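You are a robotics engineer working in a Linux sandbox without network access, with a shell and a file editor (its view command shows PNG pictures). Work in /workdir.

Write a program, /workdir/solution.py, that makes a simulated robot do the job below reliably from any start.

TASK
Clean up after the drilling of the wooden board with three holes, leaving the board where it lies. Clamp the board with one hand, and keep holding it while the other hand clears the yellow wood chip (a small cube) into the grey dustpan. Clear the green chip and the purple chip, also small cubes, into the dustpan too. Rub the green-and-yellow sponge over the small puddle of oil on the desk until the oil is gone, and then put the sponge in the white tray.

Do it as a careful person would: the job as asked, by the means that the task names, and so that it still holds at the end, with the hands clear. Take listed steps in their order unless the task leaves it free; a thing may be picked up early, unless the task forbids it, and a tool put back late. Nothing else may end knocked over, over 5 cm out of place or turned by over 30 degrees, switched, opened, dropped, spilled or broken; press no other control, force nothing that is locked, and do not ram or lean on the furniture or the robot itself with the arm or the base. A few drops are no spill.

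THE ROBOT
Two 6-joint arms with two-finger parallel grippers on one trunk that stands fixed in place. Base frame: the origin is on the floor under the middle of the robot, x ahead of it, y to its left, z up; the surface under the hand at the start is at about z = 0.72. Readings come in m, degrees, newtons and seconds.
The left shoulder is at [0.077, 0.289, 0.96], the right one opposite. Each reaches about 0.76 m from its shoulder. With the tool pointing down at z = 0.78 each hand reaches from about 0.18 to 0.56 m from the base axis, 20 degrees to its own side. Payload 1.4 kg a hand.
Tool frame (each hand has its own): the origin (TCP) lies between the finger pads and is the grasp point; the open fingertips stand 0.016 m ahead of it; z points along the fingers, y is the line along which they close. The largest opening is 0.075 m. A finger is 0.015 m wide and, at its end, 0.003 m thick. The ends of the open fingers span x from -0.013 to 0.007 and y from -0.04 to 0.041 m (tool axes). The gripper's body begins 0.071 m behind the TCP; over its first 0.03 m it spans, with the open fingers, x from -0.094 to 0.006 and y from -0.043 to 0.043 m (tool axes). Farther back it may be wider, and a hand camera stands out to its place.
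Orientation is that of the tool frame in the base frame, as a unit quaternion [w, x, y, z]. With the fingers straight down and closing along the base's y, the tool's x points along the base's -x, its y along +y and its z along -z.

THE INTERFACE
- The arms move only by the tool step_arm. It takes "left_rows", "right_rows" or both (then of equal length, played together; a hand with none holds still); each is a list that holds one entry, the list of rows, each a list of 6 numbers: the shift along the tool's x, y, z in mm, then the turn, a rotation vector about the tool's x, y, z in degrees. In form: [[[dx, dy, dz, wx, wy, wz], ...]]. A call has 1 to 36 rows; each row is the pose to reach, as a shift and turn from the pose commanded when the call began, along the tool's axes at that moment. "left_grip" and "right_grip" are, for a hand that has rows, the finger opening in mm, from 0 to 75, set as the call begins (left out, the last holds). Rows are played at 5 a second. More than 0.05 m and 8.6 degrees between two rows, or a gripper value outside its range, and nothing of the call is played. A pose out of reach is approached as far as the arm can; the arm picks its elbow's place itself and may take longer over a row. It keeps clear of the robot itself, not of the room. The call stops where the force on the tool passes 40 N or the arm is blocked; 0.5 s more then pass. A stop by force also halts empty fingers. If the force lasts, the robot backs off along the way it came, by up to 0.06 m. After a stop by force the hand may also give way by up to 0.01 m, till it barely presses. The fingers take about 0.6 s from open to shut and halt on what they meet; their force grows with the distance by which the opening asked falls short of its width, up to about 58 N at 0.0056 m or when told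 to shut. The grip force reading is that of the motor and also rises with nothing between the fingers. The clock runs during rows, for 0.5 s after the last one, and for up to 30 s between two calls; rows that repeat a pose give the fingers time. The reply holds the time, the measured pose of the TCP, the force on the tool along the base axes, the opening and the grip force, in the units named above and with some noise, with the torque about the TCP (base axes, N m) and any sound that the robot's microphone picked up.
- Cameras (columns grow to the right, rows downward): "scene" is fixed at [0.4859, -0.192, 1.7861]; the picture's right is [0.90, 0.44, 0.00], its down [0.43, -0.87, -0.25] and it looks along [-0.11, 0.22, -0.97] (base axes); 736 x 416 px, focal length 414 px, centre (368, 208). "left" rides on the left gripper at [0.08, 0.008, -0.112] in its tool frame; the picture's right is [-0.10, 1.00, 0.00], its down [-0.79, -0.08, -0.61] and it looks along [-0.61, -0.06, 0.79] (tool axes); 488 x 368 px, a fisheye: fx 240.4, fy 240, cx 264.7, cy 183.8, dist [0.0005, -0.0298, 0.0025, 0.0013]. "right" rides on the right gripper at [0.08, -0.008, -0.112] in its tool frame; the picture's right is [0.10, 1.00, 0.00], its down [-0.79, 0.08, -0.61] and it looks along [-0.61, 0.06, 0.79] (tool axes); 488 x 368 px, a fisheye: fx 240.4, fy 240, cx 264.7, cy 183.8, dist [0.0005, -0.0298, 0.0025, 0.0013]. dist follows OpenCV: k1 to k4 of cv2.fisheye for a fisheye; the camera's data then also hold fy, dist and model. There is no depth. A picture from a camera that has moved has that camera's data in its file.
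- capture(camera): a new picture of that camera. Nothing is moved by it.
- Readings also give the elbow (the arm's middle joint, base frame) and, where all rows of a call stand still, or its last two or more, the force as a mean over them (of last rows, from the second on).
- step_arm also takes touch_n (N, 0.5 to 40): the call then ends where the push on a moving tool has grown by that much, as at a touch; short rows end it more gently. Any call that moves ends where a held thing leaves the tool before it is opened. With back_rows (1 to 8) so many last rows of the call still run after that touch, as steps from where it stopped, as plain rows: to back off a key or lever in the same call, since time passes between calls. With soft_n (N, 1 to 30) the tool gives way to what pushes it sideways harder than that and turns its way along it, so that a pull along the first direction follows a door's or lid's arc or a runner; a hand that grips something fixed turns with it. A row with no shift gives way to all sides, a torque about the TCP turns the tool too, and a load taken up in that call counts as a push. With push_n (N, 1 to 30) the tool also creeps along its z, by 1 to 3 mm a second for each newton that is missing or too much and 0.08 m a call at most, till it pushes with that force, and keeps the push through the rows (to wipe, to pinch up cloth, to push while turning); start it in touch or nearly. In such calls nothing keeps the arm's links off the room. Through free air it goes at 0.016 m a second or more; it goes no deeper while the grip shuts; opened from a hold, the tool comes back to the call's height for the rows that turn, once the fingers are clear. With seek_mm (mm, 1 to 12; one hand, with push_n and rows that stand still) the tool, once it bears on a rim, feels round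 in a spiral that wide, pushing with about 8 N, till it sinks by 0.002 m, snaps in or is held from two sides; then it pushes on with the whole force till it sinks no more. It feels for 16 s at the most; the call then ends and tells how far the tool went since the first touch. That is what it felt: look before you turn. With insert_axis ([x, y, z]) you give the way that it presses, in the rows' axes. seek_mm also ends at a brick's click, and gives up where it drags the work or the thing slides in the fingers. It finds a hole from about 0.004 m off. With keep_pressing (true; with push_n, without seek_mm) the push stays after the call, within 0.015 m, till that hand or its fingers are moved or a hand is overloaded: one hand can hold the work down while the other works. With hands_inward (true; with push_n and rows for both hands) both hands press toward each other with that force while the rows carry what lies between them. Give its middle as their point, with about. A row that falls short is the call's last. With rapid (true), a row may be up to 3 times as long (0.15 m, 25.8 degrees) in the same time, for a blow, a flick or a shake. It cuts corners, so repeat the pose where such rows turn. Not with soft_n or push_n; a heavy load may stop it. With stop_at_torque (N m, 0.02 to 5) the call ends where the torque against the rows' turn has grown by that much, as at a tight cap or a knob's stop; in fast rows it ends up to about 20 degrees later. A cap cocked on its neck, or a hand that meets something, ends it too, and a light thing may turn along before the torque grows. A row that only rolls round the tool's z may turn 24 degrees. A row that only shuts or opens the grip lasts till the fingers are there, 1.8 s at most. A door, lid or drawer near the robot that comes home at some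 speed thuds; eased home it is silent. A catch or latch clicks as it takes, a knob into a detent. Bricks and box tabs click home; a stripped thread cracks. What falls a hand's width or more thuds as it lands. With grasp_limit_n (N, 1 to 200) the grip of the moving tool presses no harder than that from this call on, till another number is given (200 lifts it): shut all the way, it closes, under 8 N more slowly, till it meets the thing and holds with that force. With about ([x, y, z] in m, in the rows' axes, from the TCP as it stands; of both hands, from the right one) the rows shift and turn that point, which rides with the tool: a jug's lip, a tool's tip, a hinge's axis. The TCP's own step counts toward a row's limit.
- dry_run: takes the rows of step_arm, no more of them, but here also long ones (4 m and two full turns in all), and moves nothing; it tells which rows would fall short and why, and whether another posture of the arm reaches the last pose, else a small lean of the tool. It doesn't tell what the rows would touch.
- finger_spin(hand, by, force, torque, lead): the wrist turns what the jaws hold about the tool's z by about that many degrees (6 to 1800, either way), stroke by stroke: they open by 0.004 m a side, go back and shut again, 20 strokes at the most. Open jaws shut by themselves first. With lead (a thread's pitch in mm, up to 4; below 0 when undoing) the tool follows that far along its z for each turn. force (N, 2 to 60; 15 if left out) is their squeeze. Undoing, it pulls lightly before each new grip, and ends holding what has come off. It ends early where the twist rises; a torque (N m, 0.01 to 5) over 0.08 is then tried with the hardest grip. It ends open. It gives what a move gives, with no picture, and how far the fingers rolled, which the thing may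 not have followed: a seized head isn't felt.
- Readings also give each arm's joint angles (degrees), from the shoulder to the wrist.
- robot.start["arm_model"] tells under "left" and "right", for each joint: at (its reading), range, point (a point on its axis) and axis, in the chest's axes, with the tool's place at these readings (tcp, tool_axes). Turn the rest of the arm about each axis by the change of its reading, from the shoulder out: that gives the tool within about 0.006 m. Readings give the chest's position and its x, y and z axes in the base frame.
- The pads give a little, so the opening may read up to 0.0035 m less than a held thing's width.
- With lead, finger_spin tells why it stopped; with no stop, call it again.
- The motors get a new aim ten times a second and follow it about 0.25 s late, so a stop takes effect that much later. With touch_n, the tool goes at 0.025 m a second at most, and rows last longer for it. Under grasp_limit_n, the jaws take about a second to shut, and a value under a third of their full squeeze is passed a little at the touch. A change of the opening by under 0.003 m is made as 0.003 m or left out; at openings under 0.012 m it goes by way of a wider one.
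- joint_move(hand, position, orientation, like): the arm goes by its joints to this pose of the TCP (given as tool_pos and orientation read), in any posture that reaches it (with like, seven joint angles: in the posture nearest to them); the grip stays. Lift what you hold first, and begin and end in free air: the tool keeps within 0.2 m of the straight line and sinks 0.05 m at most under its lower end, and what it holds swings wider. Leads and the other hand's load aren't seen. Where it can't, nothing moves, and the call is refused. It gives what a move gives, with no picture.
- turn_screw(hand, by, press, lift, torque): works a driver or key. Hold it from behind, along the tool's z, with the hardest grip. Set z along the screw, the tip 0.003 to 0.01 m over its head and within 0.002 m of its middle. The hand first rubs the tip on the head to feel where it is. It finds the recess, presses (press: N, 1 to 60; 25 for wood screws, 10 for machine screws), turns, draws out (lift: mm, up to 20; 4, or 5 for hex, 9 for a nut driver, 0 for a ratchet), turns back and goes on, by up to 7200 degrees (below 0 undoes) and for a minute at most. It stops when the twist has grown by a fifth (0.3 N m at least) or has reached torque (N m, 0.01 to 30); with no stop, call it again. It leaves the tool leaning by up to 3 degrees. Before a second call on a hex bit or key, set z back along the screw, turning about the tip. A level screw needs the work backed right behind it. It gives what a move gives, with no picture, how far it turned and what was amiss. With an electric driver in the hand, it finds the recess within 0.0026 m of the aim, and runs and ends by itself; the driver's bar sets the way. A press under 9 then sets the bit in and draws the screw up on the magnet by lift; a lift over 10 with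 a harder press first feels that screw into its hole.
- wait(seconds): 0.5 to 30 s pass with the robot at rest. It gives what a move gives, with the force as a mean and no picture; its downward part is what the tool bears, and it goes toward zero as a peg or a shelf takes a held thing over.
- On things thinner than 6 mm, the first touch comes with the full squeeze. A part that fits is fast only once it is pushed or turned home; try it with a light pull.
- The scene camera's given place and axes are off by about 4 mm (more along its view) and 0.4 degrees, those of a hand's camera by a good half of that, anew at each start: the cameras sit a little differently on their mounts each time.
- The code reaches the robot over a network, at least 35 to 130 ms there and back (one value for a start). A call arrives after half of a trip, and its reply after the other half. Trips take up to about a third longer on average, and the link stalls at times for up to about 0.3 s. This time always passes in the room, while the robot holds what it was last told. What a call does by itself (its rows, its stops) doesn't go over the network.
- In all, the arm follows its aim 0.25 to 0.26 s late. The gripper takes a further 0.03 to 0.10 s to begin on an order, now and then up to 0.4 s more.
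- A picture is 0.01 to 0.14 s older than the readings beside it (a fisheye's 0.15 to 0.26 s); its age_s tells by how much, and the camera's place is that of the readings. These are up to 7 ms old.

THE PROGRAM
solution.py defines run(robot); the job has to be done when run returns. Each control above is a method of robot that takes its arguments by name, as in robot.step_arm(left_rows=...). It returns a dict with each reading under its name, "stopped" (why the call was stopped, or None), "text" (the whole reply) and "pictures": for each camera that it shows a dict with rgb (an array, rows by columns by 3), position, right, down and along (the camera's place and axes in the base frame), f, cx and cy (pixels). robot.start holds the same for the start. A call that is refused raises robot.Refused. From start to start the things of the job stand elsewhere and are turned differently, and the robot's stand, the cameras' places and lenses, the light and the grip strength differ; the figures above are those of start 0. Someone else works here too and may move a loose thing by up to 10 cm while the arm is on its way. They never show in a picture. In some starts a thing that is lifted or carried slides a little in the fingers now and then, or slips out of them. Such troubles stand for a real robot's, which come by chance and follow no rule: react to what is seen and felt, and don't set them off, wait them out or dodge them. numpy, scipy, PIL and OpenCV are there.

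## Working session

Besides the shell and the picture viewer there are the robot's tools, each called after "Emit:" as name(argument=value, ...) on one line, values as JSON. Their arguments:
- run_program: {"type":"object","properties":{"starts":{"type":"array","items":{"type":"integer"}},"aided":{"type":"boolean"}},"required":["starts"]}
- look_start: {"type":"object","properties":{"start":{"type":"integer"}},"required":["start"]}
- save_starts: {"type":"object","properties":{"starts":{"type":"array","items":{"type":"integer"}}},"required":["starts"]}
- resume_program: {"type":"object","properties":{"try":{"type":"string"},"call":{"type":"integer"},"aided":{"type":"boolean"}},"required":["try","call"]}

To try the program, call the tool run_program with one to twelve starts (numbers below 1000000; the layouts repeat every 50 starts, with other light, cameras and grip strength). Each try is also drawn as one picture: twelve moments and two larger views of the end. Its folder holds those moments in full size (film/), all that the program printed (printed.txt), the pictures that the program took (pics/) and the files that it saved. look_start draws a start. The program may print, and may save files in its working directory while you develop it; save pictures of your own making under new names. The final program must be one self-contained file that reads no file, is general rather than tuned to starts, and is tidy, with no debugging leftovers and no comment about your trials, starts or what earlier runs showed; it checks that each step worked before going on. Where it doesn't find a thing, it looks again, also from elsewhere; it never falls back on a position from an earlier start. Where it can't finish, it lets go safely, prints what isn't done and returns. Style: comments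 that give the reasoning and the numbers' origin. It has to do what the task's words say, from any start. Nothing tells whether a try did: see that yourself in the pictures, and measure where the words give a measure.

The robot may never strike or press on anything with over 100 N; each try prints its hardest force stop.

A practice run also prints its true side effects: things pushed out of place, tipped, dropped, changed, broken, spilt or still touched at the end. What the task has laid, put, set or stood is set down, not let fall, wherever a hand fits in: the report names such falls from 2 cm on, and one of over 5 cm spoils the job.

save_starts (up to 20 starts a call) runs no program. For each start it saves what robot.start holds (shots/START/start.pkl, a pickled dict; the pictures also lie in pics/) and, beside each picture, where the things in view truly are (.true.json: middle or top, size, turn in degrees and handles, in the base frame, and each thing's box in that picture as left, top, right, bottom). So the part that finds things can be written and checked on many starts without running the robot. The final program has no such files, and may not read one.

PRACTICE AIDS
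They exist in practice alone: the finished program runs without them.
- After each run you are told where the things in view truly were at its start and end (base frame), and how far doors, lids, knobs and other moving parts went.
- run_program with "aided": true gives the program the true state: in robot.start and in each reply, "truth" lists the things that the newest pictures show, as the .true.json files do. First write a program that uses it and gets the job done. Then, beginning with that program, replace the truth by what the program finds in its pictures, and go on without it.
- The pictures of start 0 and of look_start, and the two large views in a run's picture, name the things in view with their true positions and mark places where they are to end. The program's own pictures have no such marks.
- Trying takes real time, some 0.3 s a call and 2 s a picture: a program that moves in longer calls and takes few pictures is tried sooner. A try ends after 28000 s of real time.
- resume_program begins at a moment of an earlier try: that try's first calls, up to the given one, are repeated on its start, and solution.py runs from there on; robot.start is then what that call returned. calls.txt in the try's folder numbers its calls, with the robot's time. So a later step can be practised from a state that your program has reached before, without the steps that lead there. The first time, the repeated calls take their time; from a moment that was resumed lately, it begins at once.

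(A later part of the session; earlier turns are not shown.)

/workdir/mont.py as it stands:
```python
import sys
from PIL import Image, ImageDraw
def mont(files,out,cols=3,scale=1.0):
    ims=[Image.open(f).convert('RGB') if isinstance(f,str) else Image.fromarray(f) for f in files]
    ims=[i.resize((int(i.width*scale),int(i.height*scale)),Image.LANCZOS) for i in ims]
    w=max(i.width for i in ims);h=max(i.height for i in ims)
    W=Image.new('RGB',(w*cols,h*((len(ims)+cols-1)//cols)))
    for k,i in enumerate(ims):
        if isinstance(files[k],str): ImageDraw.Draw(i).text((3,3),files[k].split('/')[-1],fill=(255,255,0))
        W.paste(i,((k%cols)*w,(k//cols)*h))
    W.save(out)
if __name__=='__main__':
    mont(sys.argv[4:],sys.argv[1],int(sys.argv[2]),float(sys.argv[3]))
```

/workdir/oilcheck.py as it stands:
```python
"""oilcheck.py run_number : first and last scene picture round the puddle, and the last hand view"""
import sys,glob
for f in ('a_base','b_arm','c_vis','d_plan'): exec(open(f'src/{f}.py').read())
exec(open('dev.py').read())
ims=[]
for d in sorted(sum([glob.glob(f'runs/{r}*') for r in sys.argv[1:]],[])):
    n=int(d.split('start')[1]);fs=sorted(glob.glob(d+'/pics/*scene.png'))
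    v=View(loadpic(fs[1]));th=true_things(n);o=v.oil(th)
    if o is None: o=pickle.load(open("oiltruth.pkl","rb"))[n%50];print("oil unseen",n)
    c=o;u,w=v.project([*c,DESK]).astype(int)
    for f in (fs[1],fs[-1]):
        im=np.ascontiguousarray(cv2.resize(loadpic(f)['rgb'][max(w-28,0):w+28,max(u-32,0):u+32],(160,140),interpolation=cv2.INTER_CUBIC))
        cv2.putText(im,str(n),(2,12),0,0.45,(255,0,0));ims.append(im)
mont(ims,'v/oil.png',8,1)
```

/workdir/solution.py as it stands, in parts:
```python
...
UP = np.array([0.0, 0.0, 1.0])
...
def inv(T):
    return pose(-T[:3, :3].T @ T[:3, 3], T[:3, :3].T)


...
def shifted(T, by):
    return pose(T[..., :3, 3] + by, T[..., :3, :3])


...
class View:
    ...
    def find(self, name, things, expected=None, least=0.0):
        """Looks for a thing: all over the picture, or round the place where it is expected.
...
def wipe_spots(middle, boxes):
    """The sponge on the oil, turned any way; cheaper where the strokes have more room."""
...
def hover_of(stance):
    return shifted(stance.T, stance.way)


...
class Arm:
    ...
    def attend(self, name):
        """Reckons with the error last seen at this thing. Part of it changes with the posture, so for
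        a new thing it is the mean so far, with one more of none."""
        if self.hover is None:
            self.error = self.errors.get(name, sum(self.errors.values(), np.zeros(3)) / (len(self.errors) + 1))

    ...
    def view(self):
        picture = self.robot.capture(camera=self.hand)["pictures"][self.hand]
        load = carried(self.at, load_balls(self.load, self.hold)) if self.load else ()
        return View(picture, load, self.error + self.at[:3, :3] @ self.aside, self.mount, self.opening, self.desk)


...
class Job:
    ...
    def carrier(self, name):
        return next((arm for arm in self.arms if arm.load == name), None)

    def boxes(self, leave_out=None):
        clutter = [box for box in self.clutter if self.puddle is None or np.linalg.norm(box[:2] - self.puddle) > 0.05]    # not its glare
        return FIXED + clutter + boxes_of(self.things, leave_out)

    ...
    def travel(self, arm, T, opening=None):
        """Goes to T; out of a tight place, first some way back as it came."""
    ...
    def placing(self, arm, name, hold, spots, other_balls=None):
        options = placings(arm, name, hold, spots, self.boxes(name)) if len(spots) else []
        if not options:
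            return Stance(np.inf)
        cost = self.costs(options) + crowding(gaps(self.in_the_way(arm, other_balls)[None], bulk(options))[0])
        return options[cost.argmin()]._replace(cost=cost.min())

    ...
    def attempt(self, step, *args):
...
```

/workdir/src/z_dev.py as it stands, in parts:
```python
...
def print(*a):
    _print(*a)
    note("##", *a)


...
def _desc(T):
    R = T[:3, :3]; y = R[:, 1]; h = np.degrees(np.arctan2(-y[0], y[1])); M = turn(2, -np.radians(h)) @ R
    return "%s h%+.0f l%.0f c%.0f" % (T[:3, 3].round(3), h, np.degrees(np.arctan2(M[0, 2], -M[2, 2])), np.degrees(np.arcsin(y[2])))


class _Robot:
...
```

View /workdir/v/oil.png

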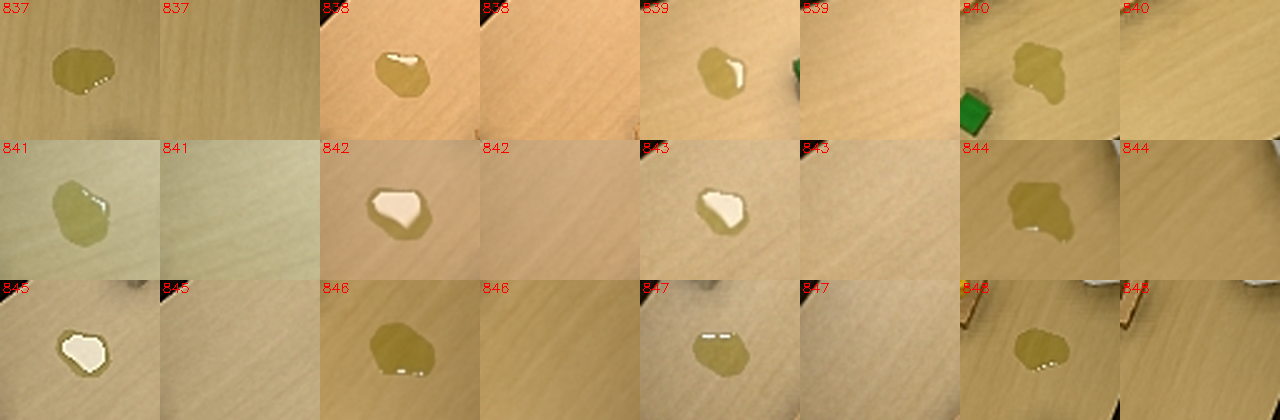

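Emit:
run_program(starts=[909,915,926,929,907,923,913,927,925,922,949,914])

```text
start 909: the program ran to its end; ended at 240 s after 124 calls; force stops 0; side effects: none; picture: runs/061_start909/film.png
truly, at the start (base frame, m): fitting board middle [0.471, -0.027, 0.733], turned -175.0 degrees; yellow block middle [0.464, 0.042, 0.761], turned -130.0 degrees; dustpan top [0.444, 0.229, 0.725], turned -175.0 degrees; green block middle [0.359, 0.028, 0.735], turned -122.0 degrees; purple block middle [0.608, -0.009, 0.735], turned 25.0 degrees; sponge middle [0.558, -0.206, 0.736]; tray top [0.282, -0.241, 0.724], turned 41.0 degrees; dustpan middle [0.482, 0.232, 0.752], turned -175.0 degrees; sorting tray middle [0.282, -0.241, 0.736], turned 41.0 degrees; eraser middle [0.7, -0.05, 0.726], turned 180.0 degrees
truly, at the end (base frame, m): fitting board middle [0.471, -0.027, 0.733], turned -175.0 degrees; yellow block middle [0.447, 0.232, 0.739], turned 105.0 degrees; dustpan top [0.444, 0.229, 0.725], turned -175.0 degrees; green block middle [0.449, 0.17, 0.739], turned -74.0 degrees; purple block middle [0.438, 0.289, 0.739], turned 165.0 degrees; sponge middle [0.28, -0.243, 0.74]; tray top [0.282, -0.241, 0.724], turned 41.0 degrees; USB cable middle [0.261, 0.66, 0.722]; USB cable connector middle [0.266, 0.67, 0.723], turned 0.0 degrees; sorting tray middle [0.282, -0.241, 0.736], turned 41.0 degrees; dustpan middle [0.481, 0.232, 0.752], turned -175.0 degrees; ream of paper middle [0.57, 0.57, 0.746], turned 170.0 degrees
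The job is done.

start 915: the program ran to its end; ended at 249 s after 128 calls; force stops 0; side effects: none; picture: runs/061_start915/film.png
truly, at the start (base frame, m): fitting board middle [0.449, -0.043, 0.733], turned -176.0 degrees; yellow block middle [0.444, 0.027, 0.761], turned -131.0 degrees; dustpan top [0.379, 0.223, 0.725], turned 175.0 degrees; green block middle [0.332, 0.031, 0.735], turned 94.0 degrees; purple block middle [0.553, -0.016, 0.735], turned 8.0 degrees; sponge middle [0.513, -0.224, 0.736]; tray top [0.311, -0.234, 0.724], turned 86.0 degrees; sorting tray middle [0.311, -0.234, 0.736], turned 86.0 degrees; dustpan middle [0.417, 0.22, 0.752], turned 175.0 degrees
truly, at the end (base frame, m): fitting board middle [0.45, -0.043, 0.733], turned -176.0 degrees; yellow block middle [0.386, 0.224, 0.739], turned 75.0 degrees; dustpan top [0.379, 0.223, 0.725], turned 175.0 degrees; green block middle [0.387, 0.284, 0.739], turned -89.0 degrees; purple block middle [0.396, 0.152, 0.739], turned 0.0 degrees; sponge middle [0.314, -0.218, 0.74]; tray top [0.311, -0.234, 0.724], turned 86.0 degrees; USB cable middle [0.26, 0.66, 0.722]; sorting tray middle [0.311, -0.234, 0.736], turned 86.0 degrees; dustpan middle [0.417, 0.22, 0.752], turned 175.0 degrees; ream of paper middle [0.57, 0.57, 0.746], turned 170.0 degrees
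The job is done.

start 926: the program ran to its end; ended at 252 s after 123 calls; force stops 0; side effects: none; picture: runs/061_start926/film.png
truly, at the start (base frame, m): fitting board middle [0.544, -0.066, 0.733], turned 98.0 degrees; yellow block middle [0.613, -0.056, 0.761], turned 143.0 degrees; dustpan top [0.589, 0.227, 0.725], turned -25.0 degrees; green block middle [0.359, 0.027, 0.735], turned -175.0 degrees; purple block middle [0.596, 0.026, 0.735], turned -103.0 degrees; sponge middle [0.517, -0.215, 0.736]; tray top [0.376, -0.238, 0.724], turned 103.0 degrees; sorting tray middle [0.376, -0.238, 0.736], turned 103.0 degrees; dustpan middle [0.555, 0.243, 0.752], turned -25.0 degrees
truly, at the end (base frame, m): fitting board middle [0.544, -0.069, 0.733], turned 97.0 degrees; yellow block middle [0.594, 0.226, 0.739], turned 133.0 degrees; dustpan top [0.594, 0.227, 0.725], turned -26.0 degrees; green block middle [0.566, 0.171, 0.739], turned -150.0 degrees; purple block middle [0.604, 0.286, 0.739], turned -30.0 degrees; sponge middle [0.376, -0.243, 0.74]; tray top [0.376, -0.238, 0.724], turned 103.0 degrees; USB cable middle [0.311, 0.66, 0.722]; USB cable connector middle [0.316, 0.67, 0.723], turned 0.0 degrees; sorting tray middle [0.376, -0.238, 0.736], turned 103.0 degrees; USB cable connector middle [0.257, 0.718, 0.723], turned 180.0 degrees; ream of paper middle [0.62, 0.57, 0.746], turned 170.0 degrees
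The job is done.

start 929: the program ran to its end; ended at 265 s after 139 calls; force stops 0; side effects: none; picture: runs/061_start929/film.png
truly, at the start (base frame, m): fitting board middle [0.519, 0.033, 0.733], turned 95.0 degrees; yellow block middle [0.589, 0.039, 0.761], turned 140.0 degrees; dustpan top [0.511, 0.278, 0.725], turned -12.0 degrees; green block middle [0.335, 0.068, 0.735], turned -56.0 degrees; purple block middle [0.547, -0.058, 0.735], turned -63.0 degrees; sponge middle [0.608, -0.197, 0.736]; tray top [0.344, -0.243, 0.724], turned -175.0 degrees; sorting tray middle [0.344, -0.243, 0.736], turned -175.0 degrees; dustpan middle [0.474, 0.286, 0.752], turned -12.0 degrees
truly, at the end (base frame, m): fitting board middle [0.523, 0.033, 0.733], turned 95.0 degrees; yellow block middle [0.518, 0.277, 0.739], turned -150.0 degrees; dustpan top [0.511, 0.278, 0.725], turned -12.0 degrees; green block middle [0.528, 0.351, 0.739], turned -1.0 degrees; purple block middle [0.497, 0.209, 0.739], turned 60.0 degrees; sponge middle [0.35, -0.246, 0.74]; tray top [0.344, -0.243, 0.724], turned -175.0 degrees; sorting tray middle [0.344, -0.243, 0.736], turned -175.0 degrees; USB cable middle [0.311, 0.71, 0.722]; USB cable connector middle [0.316, 0.72, 0.723], turned 0.0 degrees; USB cable connector middle [0.257, 0.768, 0.723], turned 180.0 degrees; dustpan middle [0.474, 0.286, 0.752], turned -12.0 degrees; ream of paper middle [0.62, 0.62, 0.746], turned 170.0 degrees
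truly, parts that move: top black filing cabinet drawer slides from 0 (shut) to 415 (open) mm: 0 at the start, 0 to 0 on the way, 0 at the end
The job is done.

start 907: the program ran to its end; ended at 241 s after 130 calls; force stops 0; side effects: none; picture: runs/061_start907/film.png
truly, at the start (base frame, m): fitting board middle [0.539, -0.066, 0.733], turned -83.0 degrees; yellow block middle [0.47, -0.075, 0.761], turned -38.0 degrees; dustpan top [0.584, 0.24, 0.725], turned 6.0 degrees; green block middle [0.328, 0.049, 0.735], turned 131.0 degrees; purple block middle [0.58, 0.057, 0.735], turned 134.0 degrees; sponge middle [0.576, -0.23, 0.736]; tray top [0.342, -0.24, 0.724], turned -25.0 degrees; sorting tray middle [0.342, -0.24, 0.736], turned -25.0 degrees; dustpan middle [0.547, 0.236, 0.752], turned 6.0 degrees
truly, at the end (base frame, m): fitting board middle [0.539, -0.068, 0.733], turned -81.0 degrees; yellow block middle [0.583, 0.247, 0.739], turned -30.0 degrees; dustpan top [0.586, 0.242, 0.725], turned 6.0 degrees; green block middle [0.573, 0.311, 0.739], turned 135.0 degrees; purple block middle [0.59, 0.18, 0.739], turned 135.0 degrees; sponge middle [0.354, -0.241, 0.74]; tray top [0.342, -0.24, 0.724], turned -25.0 degrees; USB cable middle [0.311, 0.66, 0.722]; sorting tray middle [0.342, -0.24, 0.736], turned -25.0 degrees; ream of paper middle [0.62, 0.57, 0.746], turned 170.0 degrees
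truly, parts that move: top black filing cabinet drawer slides from 0 (shut) to 415 (open) mm: 0 at the start, 0 to 0 on the way, 0 at the end
The job is done.

start 923: the program ran to its end; ended at 243 s after 128 calls; force stops 0; side effects: none; picture: runs/061_start923/film.png
truly, at the start (base frame, m): fitting board middle [0.505, -0.07, 0.733], turned 89.0 degrees; yellow block middle [0.575, -0.072, 0.761], turned 134.0 degrees; dustpan top [0.381, 0.282, 0.725], turned 179.0 degrees; green block middle [0.297, 0.095, 0.735], turned 179.0 degrees; purple block middle [0.564, 0.054, 0.735], turned -9.0 degrees; sponge middle [0.452, -0.317, 0.736]; tray top [0.301, -0.288, 0.724], turned 100.0 degrees; sorting tray middle [0.301, -0.288, 0.736], turned 100.0 degrees; dustpan middle [0.419, 0.282, 0.752], turned 179.0 degrees; eraser middle [0.7, -0.05, 0.726], turned 180.0 degrees
truly, at the end (base frame, m): fitting board middle [0.506, -0.07, 0.733], turned 89.0 degrees; yellow block middle [0.378, 0.287, 0.739], turned 104.0 degrees; dustpan top [0.375, 0.282, 0.725], turned 179.0 degrees; green block middle [0.374, 0.228, 0.739], turned -179.0 degrees; purple block middle [0.375, 0.34, 0.739], turned 90.0 degrees; sponge middle [0.305, -0.288, 0.74]; tray top [0.301, -0.288, 0.724], turned 100.0 degrees; sorting tray middle [0.301, -0.288, 0.736], turned 100.0 degrees; USB cable middle [0.261, 0.66, 0.722]; dustpan middle [0.412, 0.281, 0.752], turned 179.0 degrees; ream of paper middle [0.57, 0.57, 0.746], turned 170.0 degrees
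truly, parts that move: top black filing cabinet drawer slides from 0 (shut) to 415 (open) mm: 0 at the start, 0 to 0 on the way, 0 at the end
The job is done.

start 913: the program ran to its end; ended at 309 s after 157 calls; force stops 0; side effects: none; picture: runs/061_start913/film.png
truly, at the start (base frame, m): fitting board middle [0.522, 0.0, 0.733], turned 114.0 degrees; yellow block middle [0.586, 0.029, 0.761], turned 159.0 degrees; dustpan top [0.445, 0.226, 0.725], turned 3.0 degrees; green block middle [0.316, -0.046, 0.735], turned 68.0 degrees; purple block middle [0.718, -0.019, 0.735], turned 40.0 degrees; sponge middle [0.582, -0.203, 0.736]; tray top [0.391, -0.331, 0.724], turned -159.0 degrees; sorting tray middle [0.391, -0.331, 0.736], turned -159.0 degrees; dustpan middle [0.407, 0.224, 0.752], turned 3.0 degrees
truly, at the end (base frame, m): fitting board middle [0.523, -0.001, 0.733], turned 114.0 degrees; yellow block middle [0.45, 0.228, 0.739], turned -149.0 degrees; dustpan top [0.445, 0.226, 0.725], turned 3.0 degrees; green block middle [0.448, 0.164, 0.739], turned 90.0 degrees; purple block middle [0.441, 0.297, 0.739], turned -165.0 degrees; sponge middle [0.398, -0.327, 0.74]; tray top [0.391, -0.331, 0.724], turned -159.0 degrees; USB cable middle [0.311, 0.61, 0.722]; USB cable connector middle [0.316, 0.62, 0.723], turned 0.0 degrees; sorting tray middle [0.391, -0.331, 0.736], turned -159.0 degrees; dustpan middle [0.407, 0.224, 0.752], turned 3.0 degrees; ream of paper middle [0.62, 0.52, 0.746], turned 170.0 degrees
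truly, parts that move: top black filing cabinet drawer slides from 0 (shut) to 415 (open) mm: 0 at the start, 0 to 0 on the way, 0 at the end
The job is done.

start 927: the program ran to its end; ended at 298 s after 159 calls; force stops 0; side effects: none; picture: runs/061_start927/film.png
truly, at the start (base frame, m): fitting board middle [0.613, -0.053, 0.733], turned -91.0 degrees; yellow block middle [0.543, -0.052, 0.761], turned -46.0 degrees; dustpan top [0.518, 0.274, 0.725], turned 7.0 degrees; green block middle [0.43, 0.057, 0.735], turned -43.0 degrees; purple block middle [0.741, 0.079, 0.735], turned -41.0 degrees; sponge middle [0.612, -0.142, 0.736]; tray top [0.45, -0.214, 0.724], turned 70.0 degrees; sorting tray middle [0.45, -0.214, 0.736], turned 70.0 degrees; dustpan middle [0.481, 0.27, 0.752], turned 7.0 degrees
truly, at the end (base frame, m): fitting board middle [0.614, -0.056, 0.733], turned -90.0 degrees; yellow block middle [0.518, 0.275, 0.739], turned -31.0 degrees; dustpan top [0.517, 0.273, 0.725], turned 6.0 degrees; green block middle [0.526, 0.213, 0.739], turned -75.0 degrees; purple block middle [0.51, 0.343, 0.739], turned -75.0 degrees; sponge middle [0.451, -0.212, 0.74]; tray top [0.45, -0.214, 0.724], turned 70.0 degrees; USB cable middle [0.361, 0.71, 0.722]; USB cable connector middle [0.366, 0.719, 0.723], turned 0.0 degrees; USB cable connector middle [0.307, 0.768, 0.723], turned 180.0 degrees; sorting tray middle [0.45, -0.214, 0.736], turned 70.0 degrees; dustpan middle [0.48, 0.269, 0.752], turned 6.0 degrees
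Setback: as the left hand sees the purple, it can't get there this way
The job is done.

start 925: the program ran to its end; ended at 366 s after 180 calls; force stops 0; side effects: none; picture: runs/061_start925/film.png
truly, at the start (base frame, m): fitting board middle [0.647, -0.16, 0.733], turned -84.0 degrees; yellow block middle [0.577, -0.168, 0.761], turned -39.0 degrees; dustpan top [0.589, 0.166, 0.725], turned -1.0 degrees; green block middle [0.4, -0.009, 0.735], turned -158.0 degrees; purple block middle [0.664, -0.04, 0.735], turned 88.0 degrees; sponge middle [0.653, -0.314, 0.736]; tray top [0.417, -0.279, 0.724], turned -80.0 degrees; sorting tray middle [0.417, -0.279, 0.736], turned -80.0 degrees; dustpan middle [0.551, 0.167, 0.752], turned -1.0 degrees
truly, at the end (base frame, m): fitting board middle [0.647, -0.16, 0.733], turned -84.0 degrees; yellow block middle [0.589, 0.169, 0.739], turned -29.0 degrees; dustpan top [0.589, 0.166, 0.725], turned -1.0 degrees; green block middle [0.592, 0.236, 0.739], turned 120.0 degrees; purple block middle [0.574, 0.107, 0.739], turned 20.0 degrees; sponge middle [0.418, -0.271, 0.74]; tray top [0.417, -0.279, 0.724], turned -80.0 degrees; sorting tray middle [0.417, -0.279, 0.736], turned -80.0 degrees
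truly, parts that move: top black filing cabinet drawer slides from 0 (shut) to 415 (open) mm: 0 at the start, 0 to 0 on the way, 0 at the end
Setback: as the right hand sees the board, it can't get there this way
The job is done.

start 922: the program ran to its end; ended at 295 s after 162 calls; force stops 0; side effects: none; picture: runs/061_start922/film.png
truly, at the start (base frame, m): fitting board middle [0.613, -0.123, 0.733], turned 103.0 degrees; yellow block middle [0.681, -0.108, 0.761], turned 148.0 degrees; dustpan top [0.596, 0.278, 0.725], turned -178.0 degrees; green block middle [0.452, -0.005, 0.735], turned -50.0 degrees; purple block middle [0.681, 0.11, 0.735], turned -56.0 degrees; sponge middle [0.668, -0.294, 0.736]; tray top [0.385, -0.29, 0.724], turned 54.0 degrees; sorting tray middle [0.385, -0.29, 0.736], turned 54.0 degrees; dustpan middle [0.634, 0.279, 0.752], turned -178.0 degrees
truly, at the end (base frame, m): fitting board middle [0.614, -0.124, 0.733], turned 103.0 degrees; yellow block middle [0.597, 0.277, 0.739], turned -164.0 degrees; dustpan top [0.597, 0.278, 0.725], turned -178.0 degrees; green block middle [0.593, 0.343, 0.739], turned -89.0 degrees; purple block middle [0.595, 0.208, 0.739], turned -90.0 degrees; sponge middle [0.386, -0.29, 0.74]; tray top [0.385, -0.29, 0.724], turned 54.0 degrees; USB cable middle [0.361, 0.66, 0.722]; sorting tray middle [0.385, -0.29, 0.736], turned 54.0 degrees; USB cable connector middle [0.366, 0.669, 0.723], turned 0.0 degrees; USB cable connector middle [0.307, 0.718, 0.723], turned 180.0 degrees
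truly, parts that move: pedestal top drawer slides from 0 (shut) to 400 (open) mm: 0 at the start, 0 to 0 on the way, 0 at the end; top black filing cabinet drawer slides from 0 (shut) to 415 (open) mm: 0 at the start, 0 to 0 on the way, 0 at the end
Setback: as the left hand sees the yellow, it can't get there this way
The job is done.

start 949: the program ran to its end; ended at 285 s after 148 calls; force stops 0; side effects: none; picture: runs/061_start949/film.png
truly, at the start (base frame, m): fitting board middle [0.538, -0.162, 0.733], turned 97.0 degrees; yellow block middle [0.607, -0.153, 0.761], turned 142.0 degrees; dustpan top [0.598, 0.148, 0.725], turned -6.0 degrees; green block middle [0.313, 0.081, 0.735], turned -106.0 degrees; purple block middle [0.648, -0.081, 0.735], turned 96.0 degrees; sponge middle [0.544, -0.378, 0.736]; tray top [0.326, -0.293, 0.724], turned 93.0 degrees; sorting tray middle [0.326, -0.293, 0.736], turned 93.0 degrees; dustpan middle [0.561, 0.152, 0.752], turned -6.0 degrees
truly, at the end (base frame, m): fitting board middle [0.537, -0.162, 0.733], turned 97.0 degrees; yellow block middle [0.598, 0.143, 0.739], turned 151.0 degrees; dustpan top [0.598, 0.145, 0.725], turned -6.0 degrees; green block middle [0.605, 0.208, 0.739], turned -1.0 degrees; purple block middle [0.566, 0.079, 0.738], turned 167.0 degrees; sponge middle [0.327, -0.293, 0.74]; tray top [0.326, -0.293, 0.724], turned 93.0 degrees; USB cable middle [0.311, 0.61, 0.722]; USB cable connector middle [0.316, 0.62, 0.723], turned 0.0 degrees; sorting tray middle [0.326, -0.293, 0.736], turned 93.0 degrees; ream of paper middle [0.62, 0.52, 0.746], turned 170.0 degrees
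truly, parts that move: top black filing cabinet drawer slides from 0 (shut) to 415 (open) mm: 0 at the start, 0 to 0 on the way, 0 at the end; pedestal top drawer slides from 0 (shut) to 400 (open) mm: 0 at the start, 0 to 0 on the way, 0 at the end
The job is done.

start 914: the program ran to its end; ended at 235 s after 122 calls; force stops 0; side effects: none; picture: runs/061_start914/film.png
truly, at the start (base frame, m): fitting board middle [0.47, -0.039, 0.733], turned 177.0 degrees; yellow block middle [0.474, 0.031, 0.761], turned -138.0 degrees; dustpan top [0.443, 0.247, 0.725], turned -166.0 degrees; green block middle [0.295, 0.02, 0.735], turned 83.0 degrees; purple block middle [0.603, 0.027, 0.735], turned 3.0 degrees; sponge middle [0.618, -0.273, 0.736]; tray top [0.332, -0.258, 0.724], turned 42.0 degrees; sorting tray middle [0.332, -0.258, 0.736], turned 42.0 degrees; dustpan middle [0.48, 0.256, 0.752], turned -166.0 degrees
truly, at the end (base frame, m): fitting board middle [0.47, -0.038, 0.733], turned 177.0 degrees; yellow block middle [0.44, 0.242, 0.739], turned -180.0 degrees; dustpan top [0.443, 0.247, 0.725], turned -166.0 degrees; green block middle [0.427, 0.315, 0.739], turned 104.0 degrees; purple block middle [0.458, 0.19, 0.739], turned -75.0 degrees; sponge middle [0.342, -0.258, 0.74]; tray top [0.335, -0.257, 0.724], turned 42.0 degrees; USB cable middle [0.31, 0.66, 0.722]; USB cable connector middle [0.316, 0.67, 0.723], turned 0.0 degrees; sorting tray middle [0.335, -0.257, 0.736], turned 42.0 degrees; dustpan middle [0.48, 0.256, 0.752], turned -166.0 degrees; ream of paper middle [0.62, 0.57, 0.746], turned 170.0 degrees
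truly, parts that move: top black filing cabinet drawer slides from 0 (shut) to 415 (open) mm: 0 at the start, 0 to 0 on the way, 0 at the end; pedestal top drawer slides from 0 (shut) to 400 (open) mm: 0 at the start, 0 to 0 on the way, 0 at the end
The job is done.
```

```bash
cd /workdir; export OMP_NUM_THREADS=1 OPENBLAS_NUM_THREADS=1; python3 oilcheck.py 061; python3 mont.py v/a.png 4 0.55 $(for d in runs/061_*; do ls $d/film/* | sed -n '3p'; done)
```

```text
(no output)
```

View /workdir/v/oil.png

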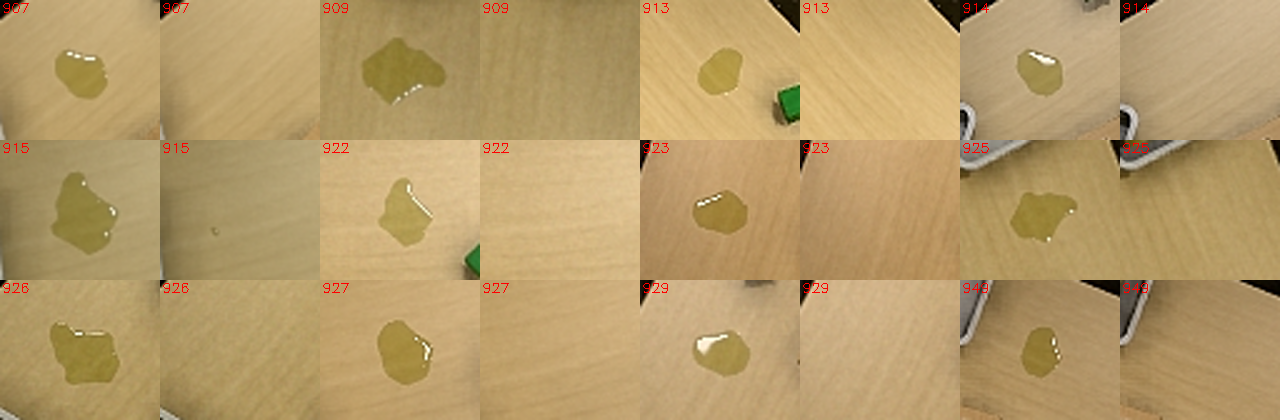

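View /workdir/v/a.png

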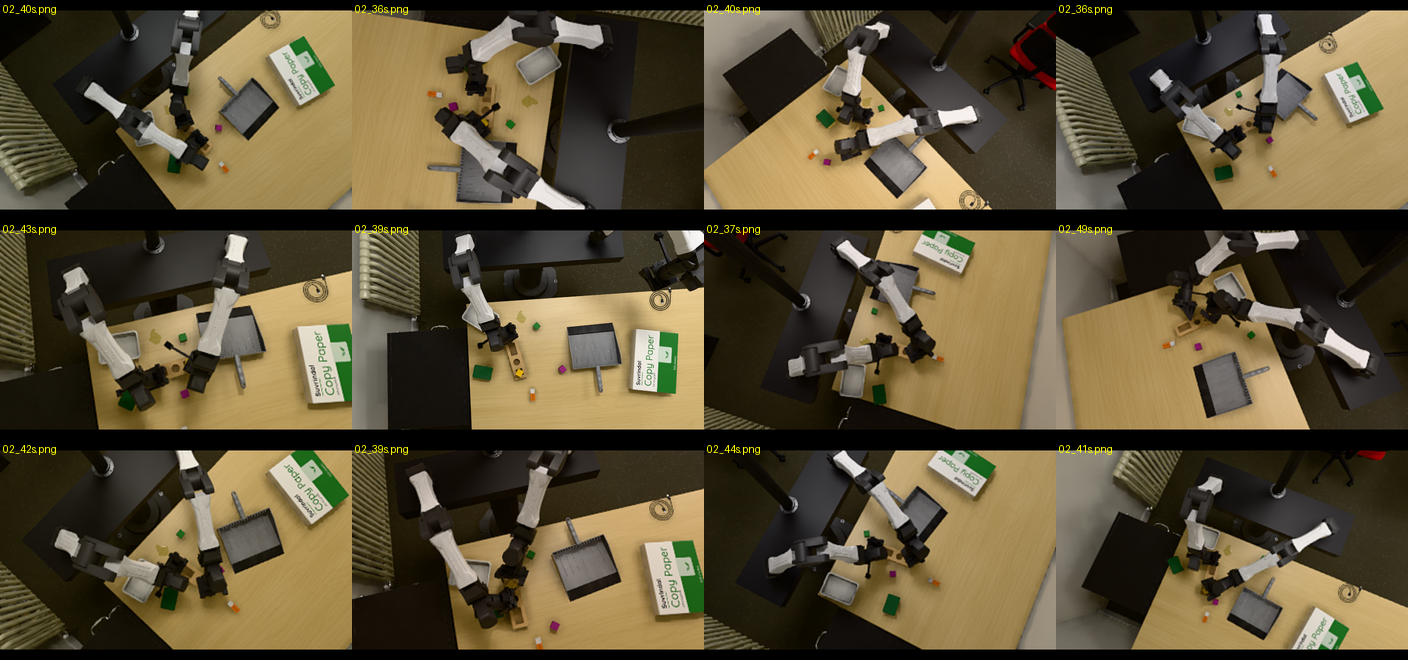

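```bash
cd /workdir; cat > devsrc/exp_oil.py <<'E'


# ---- DEV ONLY: what the hand sees from over the oil
def run(robot):
    job = Job(_Robot(robot))
    job.attempt(job.survey)
    job.attempt(job.sponge_in_hand)
    arm = job.carrier("sponge")
    arm.attend("oil")
    stance = job.placing(arm, "sponge", arm.hold, wipe_spots(job.puddle, job.boxes()))
    out = [_desc(stance.T)]
    for T in (shifted(hover_of(stance), 0.04 * UP), hover_of(stance)):
        job.travel(arm, T)
        v = arm.view()
        for name in ("board", "tray", "pan"):
            f = v.find(name, job.things, job.things[name])
            if f:
                e = (f[1] @ inv(arm.mount) - v.tool)[:3, 3] - (f[0] - job.things[name])[:3]
                out.append(f"{name[0]}{(1000 * e).round().astype(int)}{f[2]:.1f}")
        out.append("|")
    print(*out)
E
cat src/*.py devsrc/exp_oil.py > solution.py
```

```text
(no output)
```

Emit:
run_program(starts=[915,929,909,848,907,932,918,936])

```text
start 915: the program ran to its end; ended at 32 s after 20 calls; force stops 0; side effects: sponge is still touched; picture: runs/062_start915/film.png
truly, at the start (base frame, m): fitting board middle [0.449, -0.043, 0.733], turned -176.0 degrees; yellow block middle [0.444, 0.027, 0.761], turned -131.0 degrees; dustpan top [0.379, 0.223, 0.725], turned 175.0 degrees; green block middle [0.332, 0.031, 0.735], turned 94.0 degrees; purple block middle [0.553, -0.016, 0.735], turned 8.0 degrees; sponge middle [0.513, -0.224, 0.736]; tray top [0.311, -0.234, 0.724], turned 86.0 degrees; sorting tray middle [0.311, -0.234, 0.736], turned 86.0 degrees; dustpan middle [0.417, 0.22, 0.752], turned 175.0 degrees
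truly, at the end (base frame, m): fitting board middle [0.449, -0.043, 0.733], turned -176.0 degrees; yellow block middle [0.444, 0.027, 0.761], turned -131.0 degrees; dustpan top [0.379, 0.223, 0.725], turned 175.0 degrees; green block middle [0.332, 0.031, 0.735], turned 94.0 degrees; purple block middle [0.553, -0.016, 0.735], turned 8.0 degrees; sponge middle [0.292, -0.067, 0.81]; tray top [0.311, -0.234, 0.724], turned 86.0 degrees; sorting tray middle [0.311, -0.234, 0.736], turned 86.0 degrees; dustpan middle [0.417, 0.22, 0.752], turned 175.0 degrees; USB cable middle [0.26, 0.66, 0.722]; USB cable connector middle [0.266, 0.67, 0.723], turned 0.0 degrees; ream of paper middle [0.57, 0.57, 0.746], turned 170.0 degrees; eraser middle [0.7, -0.05, 0.726], turned -180.0 degrees
[ 0.287 -0.076  0.755] h+0 l-3 c0 b[  23 -105    3]1.7 t[12 16  4]2.7 p[-26  21   4]2.4 | t[11 16  4]2.6 p[-29  21   5]2.3 |

start 929: the program ran to its end; ended at 58 s after 32 calls; force stops 0; side effects: sponge is still touched; picture: runs/062_start929/film.png
truly, at the start (base frame, m): fitting board middle [0.519, 0.033, 0.733], turned 95.0 degrees; yellow block middle [0.589, 0.039, 0.761], turned 140.0 degrees; dustpan top [0.511, 0.278, 0.725], turned -12.0 degrees; green block middle [0.335, 0.068, 0.735], turned -56.0 degrees; purple block middle [0.547, -0.058, 0.735], turned -63.0 degrees; sponge middle [0.608, -0.197, 0.736]; tray top [0.344, -0.243, 0.724], turned -175.0 degrees; sorting tray middle [0.344, -0.243, 0.736], turned -175.0 degrees; dustpan middle [0.474, 0.286, 0.752], turned -12.0 degrees
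truly, at the end (base frame, m): fitting board middle [0.519, 0.033, 0.733], turned 95.0 degrees; yellow block middle [0.589, 0.039, 0.761], turned 140.0 degrees; dustpan top [0.511, 0.278, 0.725], turned -12.0 degrees; green block middle [0.335, 0.068, 0.735], turned -56.0 degrees; purple block middle [0.547, -0.058, 0.735], turned -63.0 degrees; sponge middle [0.346, -0.021, 0.803]; tray top [0.344, -0.243, 0.724], turned -175.0 degrees; sorting tray middle [0.344, -0.243, 0.736], turned -175.0 degrees; USB cable middle [0.311, 0.71, 0.722]; USB cable connector middle [0.316, 0.72, 0.723], turned 0.0 degrees; dustpan middle [0.474, 0.286, 0.752], turned -12.0 degrees; USB cable connector middle [0.257, 0.768, 0.723], turned 180.0 degrees; eraser middle [0.75, 0.0, 0.726], turned 180.0 degrees; ream of paper middle [0.62, 0.62, 0.746], turned 170.0 degrees
truly, parts that move: pedestal top drawer slides from 0 (shut) to 400 (open) mm: 0 at the start, 0 to 0 on the way, 0 at the end; top black filing cabinet drawer slides from 0 (shut) to 415 (open) mm: 0 at the start, 0 to 0 on the way, 0 at the end
[ 0.352 -0.032  0.746] h+120 l30 c0 b[-2  5  5]2.7 p[-5  7  0]2.5 | b[-4  8  4]2.7 p[-8  8  0]2.4 |

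start 909: the program ran to its end; ended at 29 s after 16 calls; force stops 0; side effects: sponge is still touched; picture: runs/062_start909/film.png
truly, at the start (base frame, m): fitting board middle [0.471, -0.027, 0.733], turned -175.0 degrees; yellow block middle [0.464, 0.042, 0.761], turned -130.0 degrees; dustpan top [0.444, 0.229, 0.725], turned -175.0 degrees; green block middle [0.359, 0.028, 0.735], turned -122.0 degrees; purple block middle [0.608, -0.009, 0.735], turned 25.0 degrees; sponge middle [0.558, -0.206, 0.736]; tray top [0.282, -0.241, 0.724], turned 41.0 degrees; dustpan middle [0.482, 0.232, 0.752], turned -175.0 degrees; sorting tray middle [0.282, -0.241, 0.736], turned 41.0 degrees; eraser middle [0.7, -0.05, 0.726], turned 180.0 degrees
truly, at the end (base frame, m): fitting board middle [0.471, -0.027, 0.733], turned -175.0 degrees; yellow block middle [0.464, 0.042, 0.761], turned -130.0 degrees; dustpan top [0.444, 0.229, 0.725], turned -175.0 degrees; green block middle [0.359, 0.028, 0.735], turned -122.0 degrees; purple block middle [0.608, -0.009, 0.735], turned 25.0 degrees; sponge middle [0.296, -0.079, 0.802]; tray top [0.282, -0.241, 0.724], turned 41.0 degrees; sorting tray middle [0.282, -0.241, 0.736], turned 41.0 degrees; USB cable middle [0.261, 0.66, 0.722]; dustpan middle [0.482, 0.232, 0.752], turned -175.0 degrees; ream of paper middle [0.57, 0.57, 0.746], turned 170.0 degrees; eraser middle [0.7, -0.05, 0.726], turned 180.0 degrees
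[ 0.293 -0.084  0.747] h+45 l20 c0 b[-4 -4  0]2.6 t[-6  2 -4]2.2 p[ 7 14  1]2.0 | b[-9 -5  0]2.5 t[-6  2 -4]2.2 |

start 848: the program ran to its end; ended at 28 s after 16 calls; force stops 0; side effects: sponge is still touched; picture: runs/062_start848/film.png
truly, at the start (base frame, m): fitting board middle [0.529, -0.102, 0.733], turned -89.0 degrees; yellow block middle [0.459, -0.103, 0.761], turned -44.0 degrees; dustpan top [0.454, 0.268, 0.725], turned -5.0 degrees; green block middle [0.3, 0.022, 0.735], turned -32.0 degrees; purple block middle [0.579, -0.01, 0.735], turned 176.0 degrees; sponge middle [0.512, -0.318, 0.736]; tray top [0.324, -0.253, 0.724], turned -60.0 degrees; sorting tray middle [0.324, -0.253, 0.736], turned -60.0 degrees; dustpan middle [0.416, 0.271, 0.752], turned -5.0 degrees
truly, at the end (base frame, m): fitting board middle [0.529, -0.102, 0.733], turned -89.0 degrees; yellow block middle [0.459, -0.103, 0.761], turned -44.0 degrees; dustpan top [0.454, 0.268, 0.725], turned -5.0 degrees; green block middle [0.3, 0.022, 0.735], turned -32.0 degrees; purple block middle [0.579, -0.01, 0.735], turned 176.0 degrees; sponge middle [0.346, -0.091, 0.805]; tray top [0.324, -0.253, 0.724], turned -60.0 degrees; sorting tray middle [0.324, -0.253, 0.736], turned -60.0 degrees; USB cable middle [0.311, 0.66, 0.722]; USB cable connector middle [0.316, 0.67, 0.723], turned 0.0 degrees; USB cable connector middle [0.257, 0.718, 0.723], turned 180.0 degrees; dustpan middle [0.416, 0.271, 0.752], turned -5.0 degrees; eraser middle [0.75, -0.05, 0.726], turned 180.0 degrees; ream of paper middle [0.62, 0.57, 0.746], turned 170.0 degrees
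truly, parts that move: top black filing cabinet drawer slides from 0 (shut) to 415 (open) mm: 0 at the start, 0 to 0 on the way, 0 at the end
[ 0.343 -0.092  0.749] h-0 l5 c0 t[ -1 -13   4]2.6 p[-5 -7  0]2.2 | t[ -1 -12   4]2.4 p[-4 -6 -1]2.2 |

start 907: the program ran to its end; ended at 31 s after 19 calls; force stops 0; side effects: sponge is still touched; picture: runs/062_start907/film.png
truly, at the start (base frame, m): fitting board middle [0.539, -0.066, 0.733], turned -83.0 degrees; yellow block middle [0.47, -0.075, 0.761], turned -38.0 degrees; dustpan top [0.584, 0.24, 0.725], turned 6.0 degrees; green block middle [0.328, 0.049, 0.735], turned 131.0 degrees; purple block middle [0.58, 0.057, 0.735], turned 134.0 degrees; sponge middle [0.576, -0.23, 0.736]; tray top [0.342, -0.24, 0.724], turned -25.0 degrees; sorting tray middle [0.342, -0.24, 0.736], turned -25.0 degrees; dustpan middle [0.547, 0.236, 0.752], turned 6.0 degrees
truly, at the end (base frame, m): fitting board middle [0.539, -0.066, 0.733], turned -83.0 degrees; yellow block middle [0.47, -0.075, 0.761], turned -38.0 degrees; dustpan top [0.584, 0.24, 0.725], turned 6.0 degrees; green block middle [0.328, 0.049, 0.735], turned 131.0 degrees; purple block middle [0.58, 0.057, 0.735], turned 134.0 degrees; sponge middle [0.345, -0.074, 0.806]; tray top [0.342, -0.24, 0.724], turned -25.0 degrees; sorting tray middle [0.342, -0.24, 0.736], turned -25.0 degrees; USB cable middle [0.311, 0.66, 0.722]; USB cable connector middle [0.316, 0.67, 0.723], turned 0.0 degrees; dustpan middle [0.547, 0.236, 0.752], turned 6.0 degrees; eraser middle [0.75, -0.05, 0.726], turned 180.0 degrees; ream of paper middle [0.62, 0.57, 0.746], turned 170.0 degrees
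truly, parts that move: top black filing cabinet drawer slides from 0 (shut) to 415 (open) mm: 0 at the start, 0 to 0 on the way, 0 at the end
[ 0.345 -0.081  0.747] h+75 l20 c0 b[-7 -8  3]2.7 p[ 9 -8  1]1.8 | b[-6 -8  3]2.6 |

start 932: the program ran to its end; ended at 32 s after 19 calls; force stops 0; side effects: sponge is still touched; picture: runs/062_start932/film.png
truly, at the start (base frame, m): fitting board middle [0.521, -0.103, 0.733], turned 99.0 degrees; yellow block middle [0.59, -0.093, 0.761], turned 144.0 degrees; dustpan top [0.518, 0.236, 0.725], turned 168.0 degrees; green block middle [0.389, 0.024, 0.735], turned 97.0 degrees; purple block middle [0.593, -0.022, 0.735], turned 90.0 degrees; sponge middle [0.615, -0.275, 0.736]; tray top [0.358, -0.288, 0.724], turned -2.0 degrees; sorting tray middle [0.358, -0.288, 0.736], turned -2.0 degrees; dustpan middle [0.555, 0.228, 0.752], turned 168.0 degrees
truly, at the end (base frame, m): fitting board middle [0.521, -0.103, 0.733], turned 99.0 degrees; yellow block middle [0.59, -0.093, 0.761], turned 144.0 degrees; dustpan top [0.518, 0.236, 0.725], turned 168.0 degrees; green block middle [0.389, 0.024, 0.735], turned 97.0 degrees; purple block middle [0.593, -0.022, 0.735], turned 90.0 degrees; sponge middle [0.352, -0.08, 0.804]; tray top [0.358, -0.288, 0.724], turned -2.0 degrees; sorting tray middle [0.358, -0.288, 0.736], turned -2.0 degrees; USB cable middle [0.311, 0.66, 0.722]; USB cable connector middle [0.316, 0.67, 0.723], turned 0.0 degrees; USB cable connector middle [0.257, 0.718, 0.723], turned 180.0 degrees; dustpan middle [0.555, 0.228, 0.752], turned 168.0 degrees; eraser middle [0.75, -0.05, 0.726], turned 180.0 degrees; ream of paper middle [0.62, 0.57, 0.746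], turned 170.0 degrees
truly, parts that move: pedestal top drawer slides from 0 (shut) to 400 (open) mm: 0 at the start, 0 to 0 on the way, 0 at the end; top black filing cabinet drawer slides from 0 (shut) to 415 (open) mm: 0 at the start, 0 to 0 on the way, 0 at the end
[ 0.349 -0.092  0.746] h+90 l30 c0 b[4 7 3]2.7 p[-18   9   1]2.2 | b[ 2 10  3]2.7 p[-19  13   2]2.1 |

start 918: the program ran to its end; ended at 27 s after 18 calls; force stops 0; side effects: sponge is still touched; picture: runs/062_start918/film.png
truly, at the start (base frame, m): fitting board middle [0.539, -0.042, 0.733], turned -80.0 degrees; yellow block middle [0.47, -0.055, 0.761], turned -35.0 degrees; dustpan top [0.444, 0.281, 0.725], turned 4.0 degrees; green block middle [0.451, 0.071, 0.735], turned -122.0 degrees; purple block middle [0.679, 0.173, 0.735], turned 82.0 degrees; sponge middle [0.573, -0.185, 0.736]; tray top [0.332, -0.19, 0.724], turned -26.0 degrees; dustpan middle [0.406, 0.279, 0.752], turned 4.0 degrees; sorting tray middle [0.332, -0.19, 0.736], turned -26.0 degrees
truly, at the end (base frame, m): fitting board middle [0.539, -0.042, 0.733], turned -80.0 degrees; yellow block middle [0.47, -0.055, 0.761], turned -35.0 degrees; dustpan top [0.444, 0.281, 0.725], turned 4.0 degrees; green block middle [0.451, 0.071, 0.735], turned -122.0 degrees; purple block middle [0.679, 0.173, 0.735], turned 82.0 degrees; sponge middle [0.348, -0.016, 0.803]; tray top [0.332, -0.19, 0.724], turned -26.0 degrees; sorting tray middle [0.332, -0.19, 0.736], turned -26.0 degrees; dustpan middle [0.406, 0.279, 0.752], turned 4.0 degrees; USB cable middle [0.311, 0.71, 0.722]; USB cable connector middle [0.316, 0.72, 0.723], turned 0.0 degrees; USB cable connector middle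 [0.257, 0.768, 0.723], turned 180.0 degrees; eraser middle [0.75, 0.0, 0.726], turned 180.0 degrees; ream of paper middle [0.62, 0.62, 0.746], turned 170.0 degrees
truly, parts that move: pedestal top drawer slides from 0 (shut) to 400 (open) mm: 0 at the start, 0 to 0 on the way, 0 at the end; top black filing cabinet drawer slides from 0 (shut) to 415 (open) mm: 0 at the start, 0 to 0 on the way, 0 at the end
[ 0.347 -0.028  0.747] h+75 l20 c0 b[-3 19  8]2.7 p[20 39  0]1.9 | b[-5 19  8]2.5 |

start 936: the program ran to its end; ended at 31 s after 18 calls; force stops 0; side effects: sponge is still touched; picture: runs/062_start936/film.png
truly, at the start (base frame, m): fitting board middle [0.513, -0.011, 0.733], turned -91.0 degrees; yellow block middle [0.443, -0.01, 0.761], turned -46.0 degrees; dustpan top [0.624, 0.22, 0.725], turned -177.0 degrees; green block middle [0.42, 0.086, 0.735], turned 141.0 degrees; purple block middle [0.647, -0.006, 0.735], turned -34.0 degrees; sponge middle [0.614, -0.168, 0.736]; tray top [0.329, -0.291, 0.724], turned 173.0 degrees; sorting tray middle [0.329, -0.291, 0.736], turned 173.0 degrees; dustpan middle [0.662, 0.222, 0.752], turned -177.0 degrees
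truly, at the end (base frame, m): fitting board middle [0.513, -0.011, 0.733], turned -91.0 degrees; yellow block middle [0.443, -0.01, 0.761], turned -46.0 degrees; dustpan top [0.624, 0.22, 0.725], turned -177.0 degrees; green block middle [0.42, 0.086, 0.735], turned 141.0 degrees; purple block middle [0.647, -0.006, 0.735], turned -34.0 degrees; sponge middle [0.351, -0.071, 0.8]; tray top [0.329, -0.291, 0.724], turned 173.0 degrees; sorting tray middle [0.329, -0.291, 0.736], turned 173.0 degrees; USB cable middle [0.311, 0.66, 0.722]; USB cable connector middle [0.316, 0.67, 0.723], turned 0.0 degrees; USB cable connector middle [0.257, 0.718, 0.723], turned 180.0 degrees; eraser middle [0.75, -0.05, 0.726], turned 180.0 degrees; dustpan middle [0.662, 0.222, 0.752], turned -177.0 degrees; ream of paper middle [0.62, 0.57, 0.746], turned 170.0 degrees
[ 0.354 -0.087  0.746] h+120 l30 c0 b[3 1 6]2.6 p[-4  5  4]2.4 | b[1 2 5]2.5 p[-2 10  1]2.3 |
```

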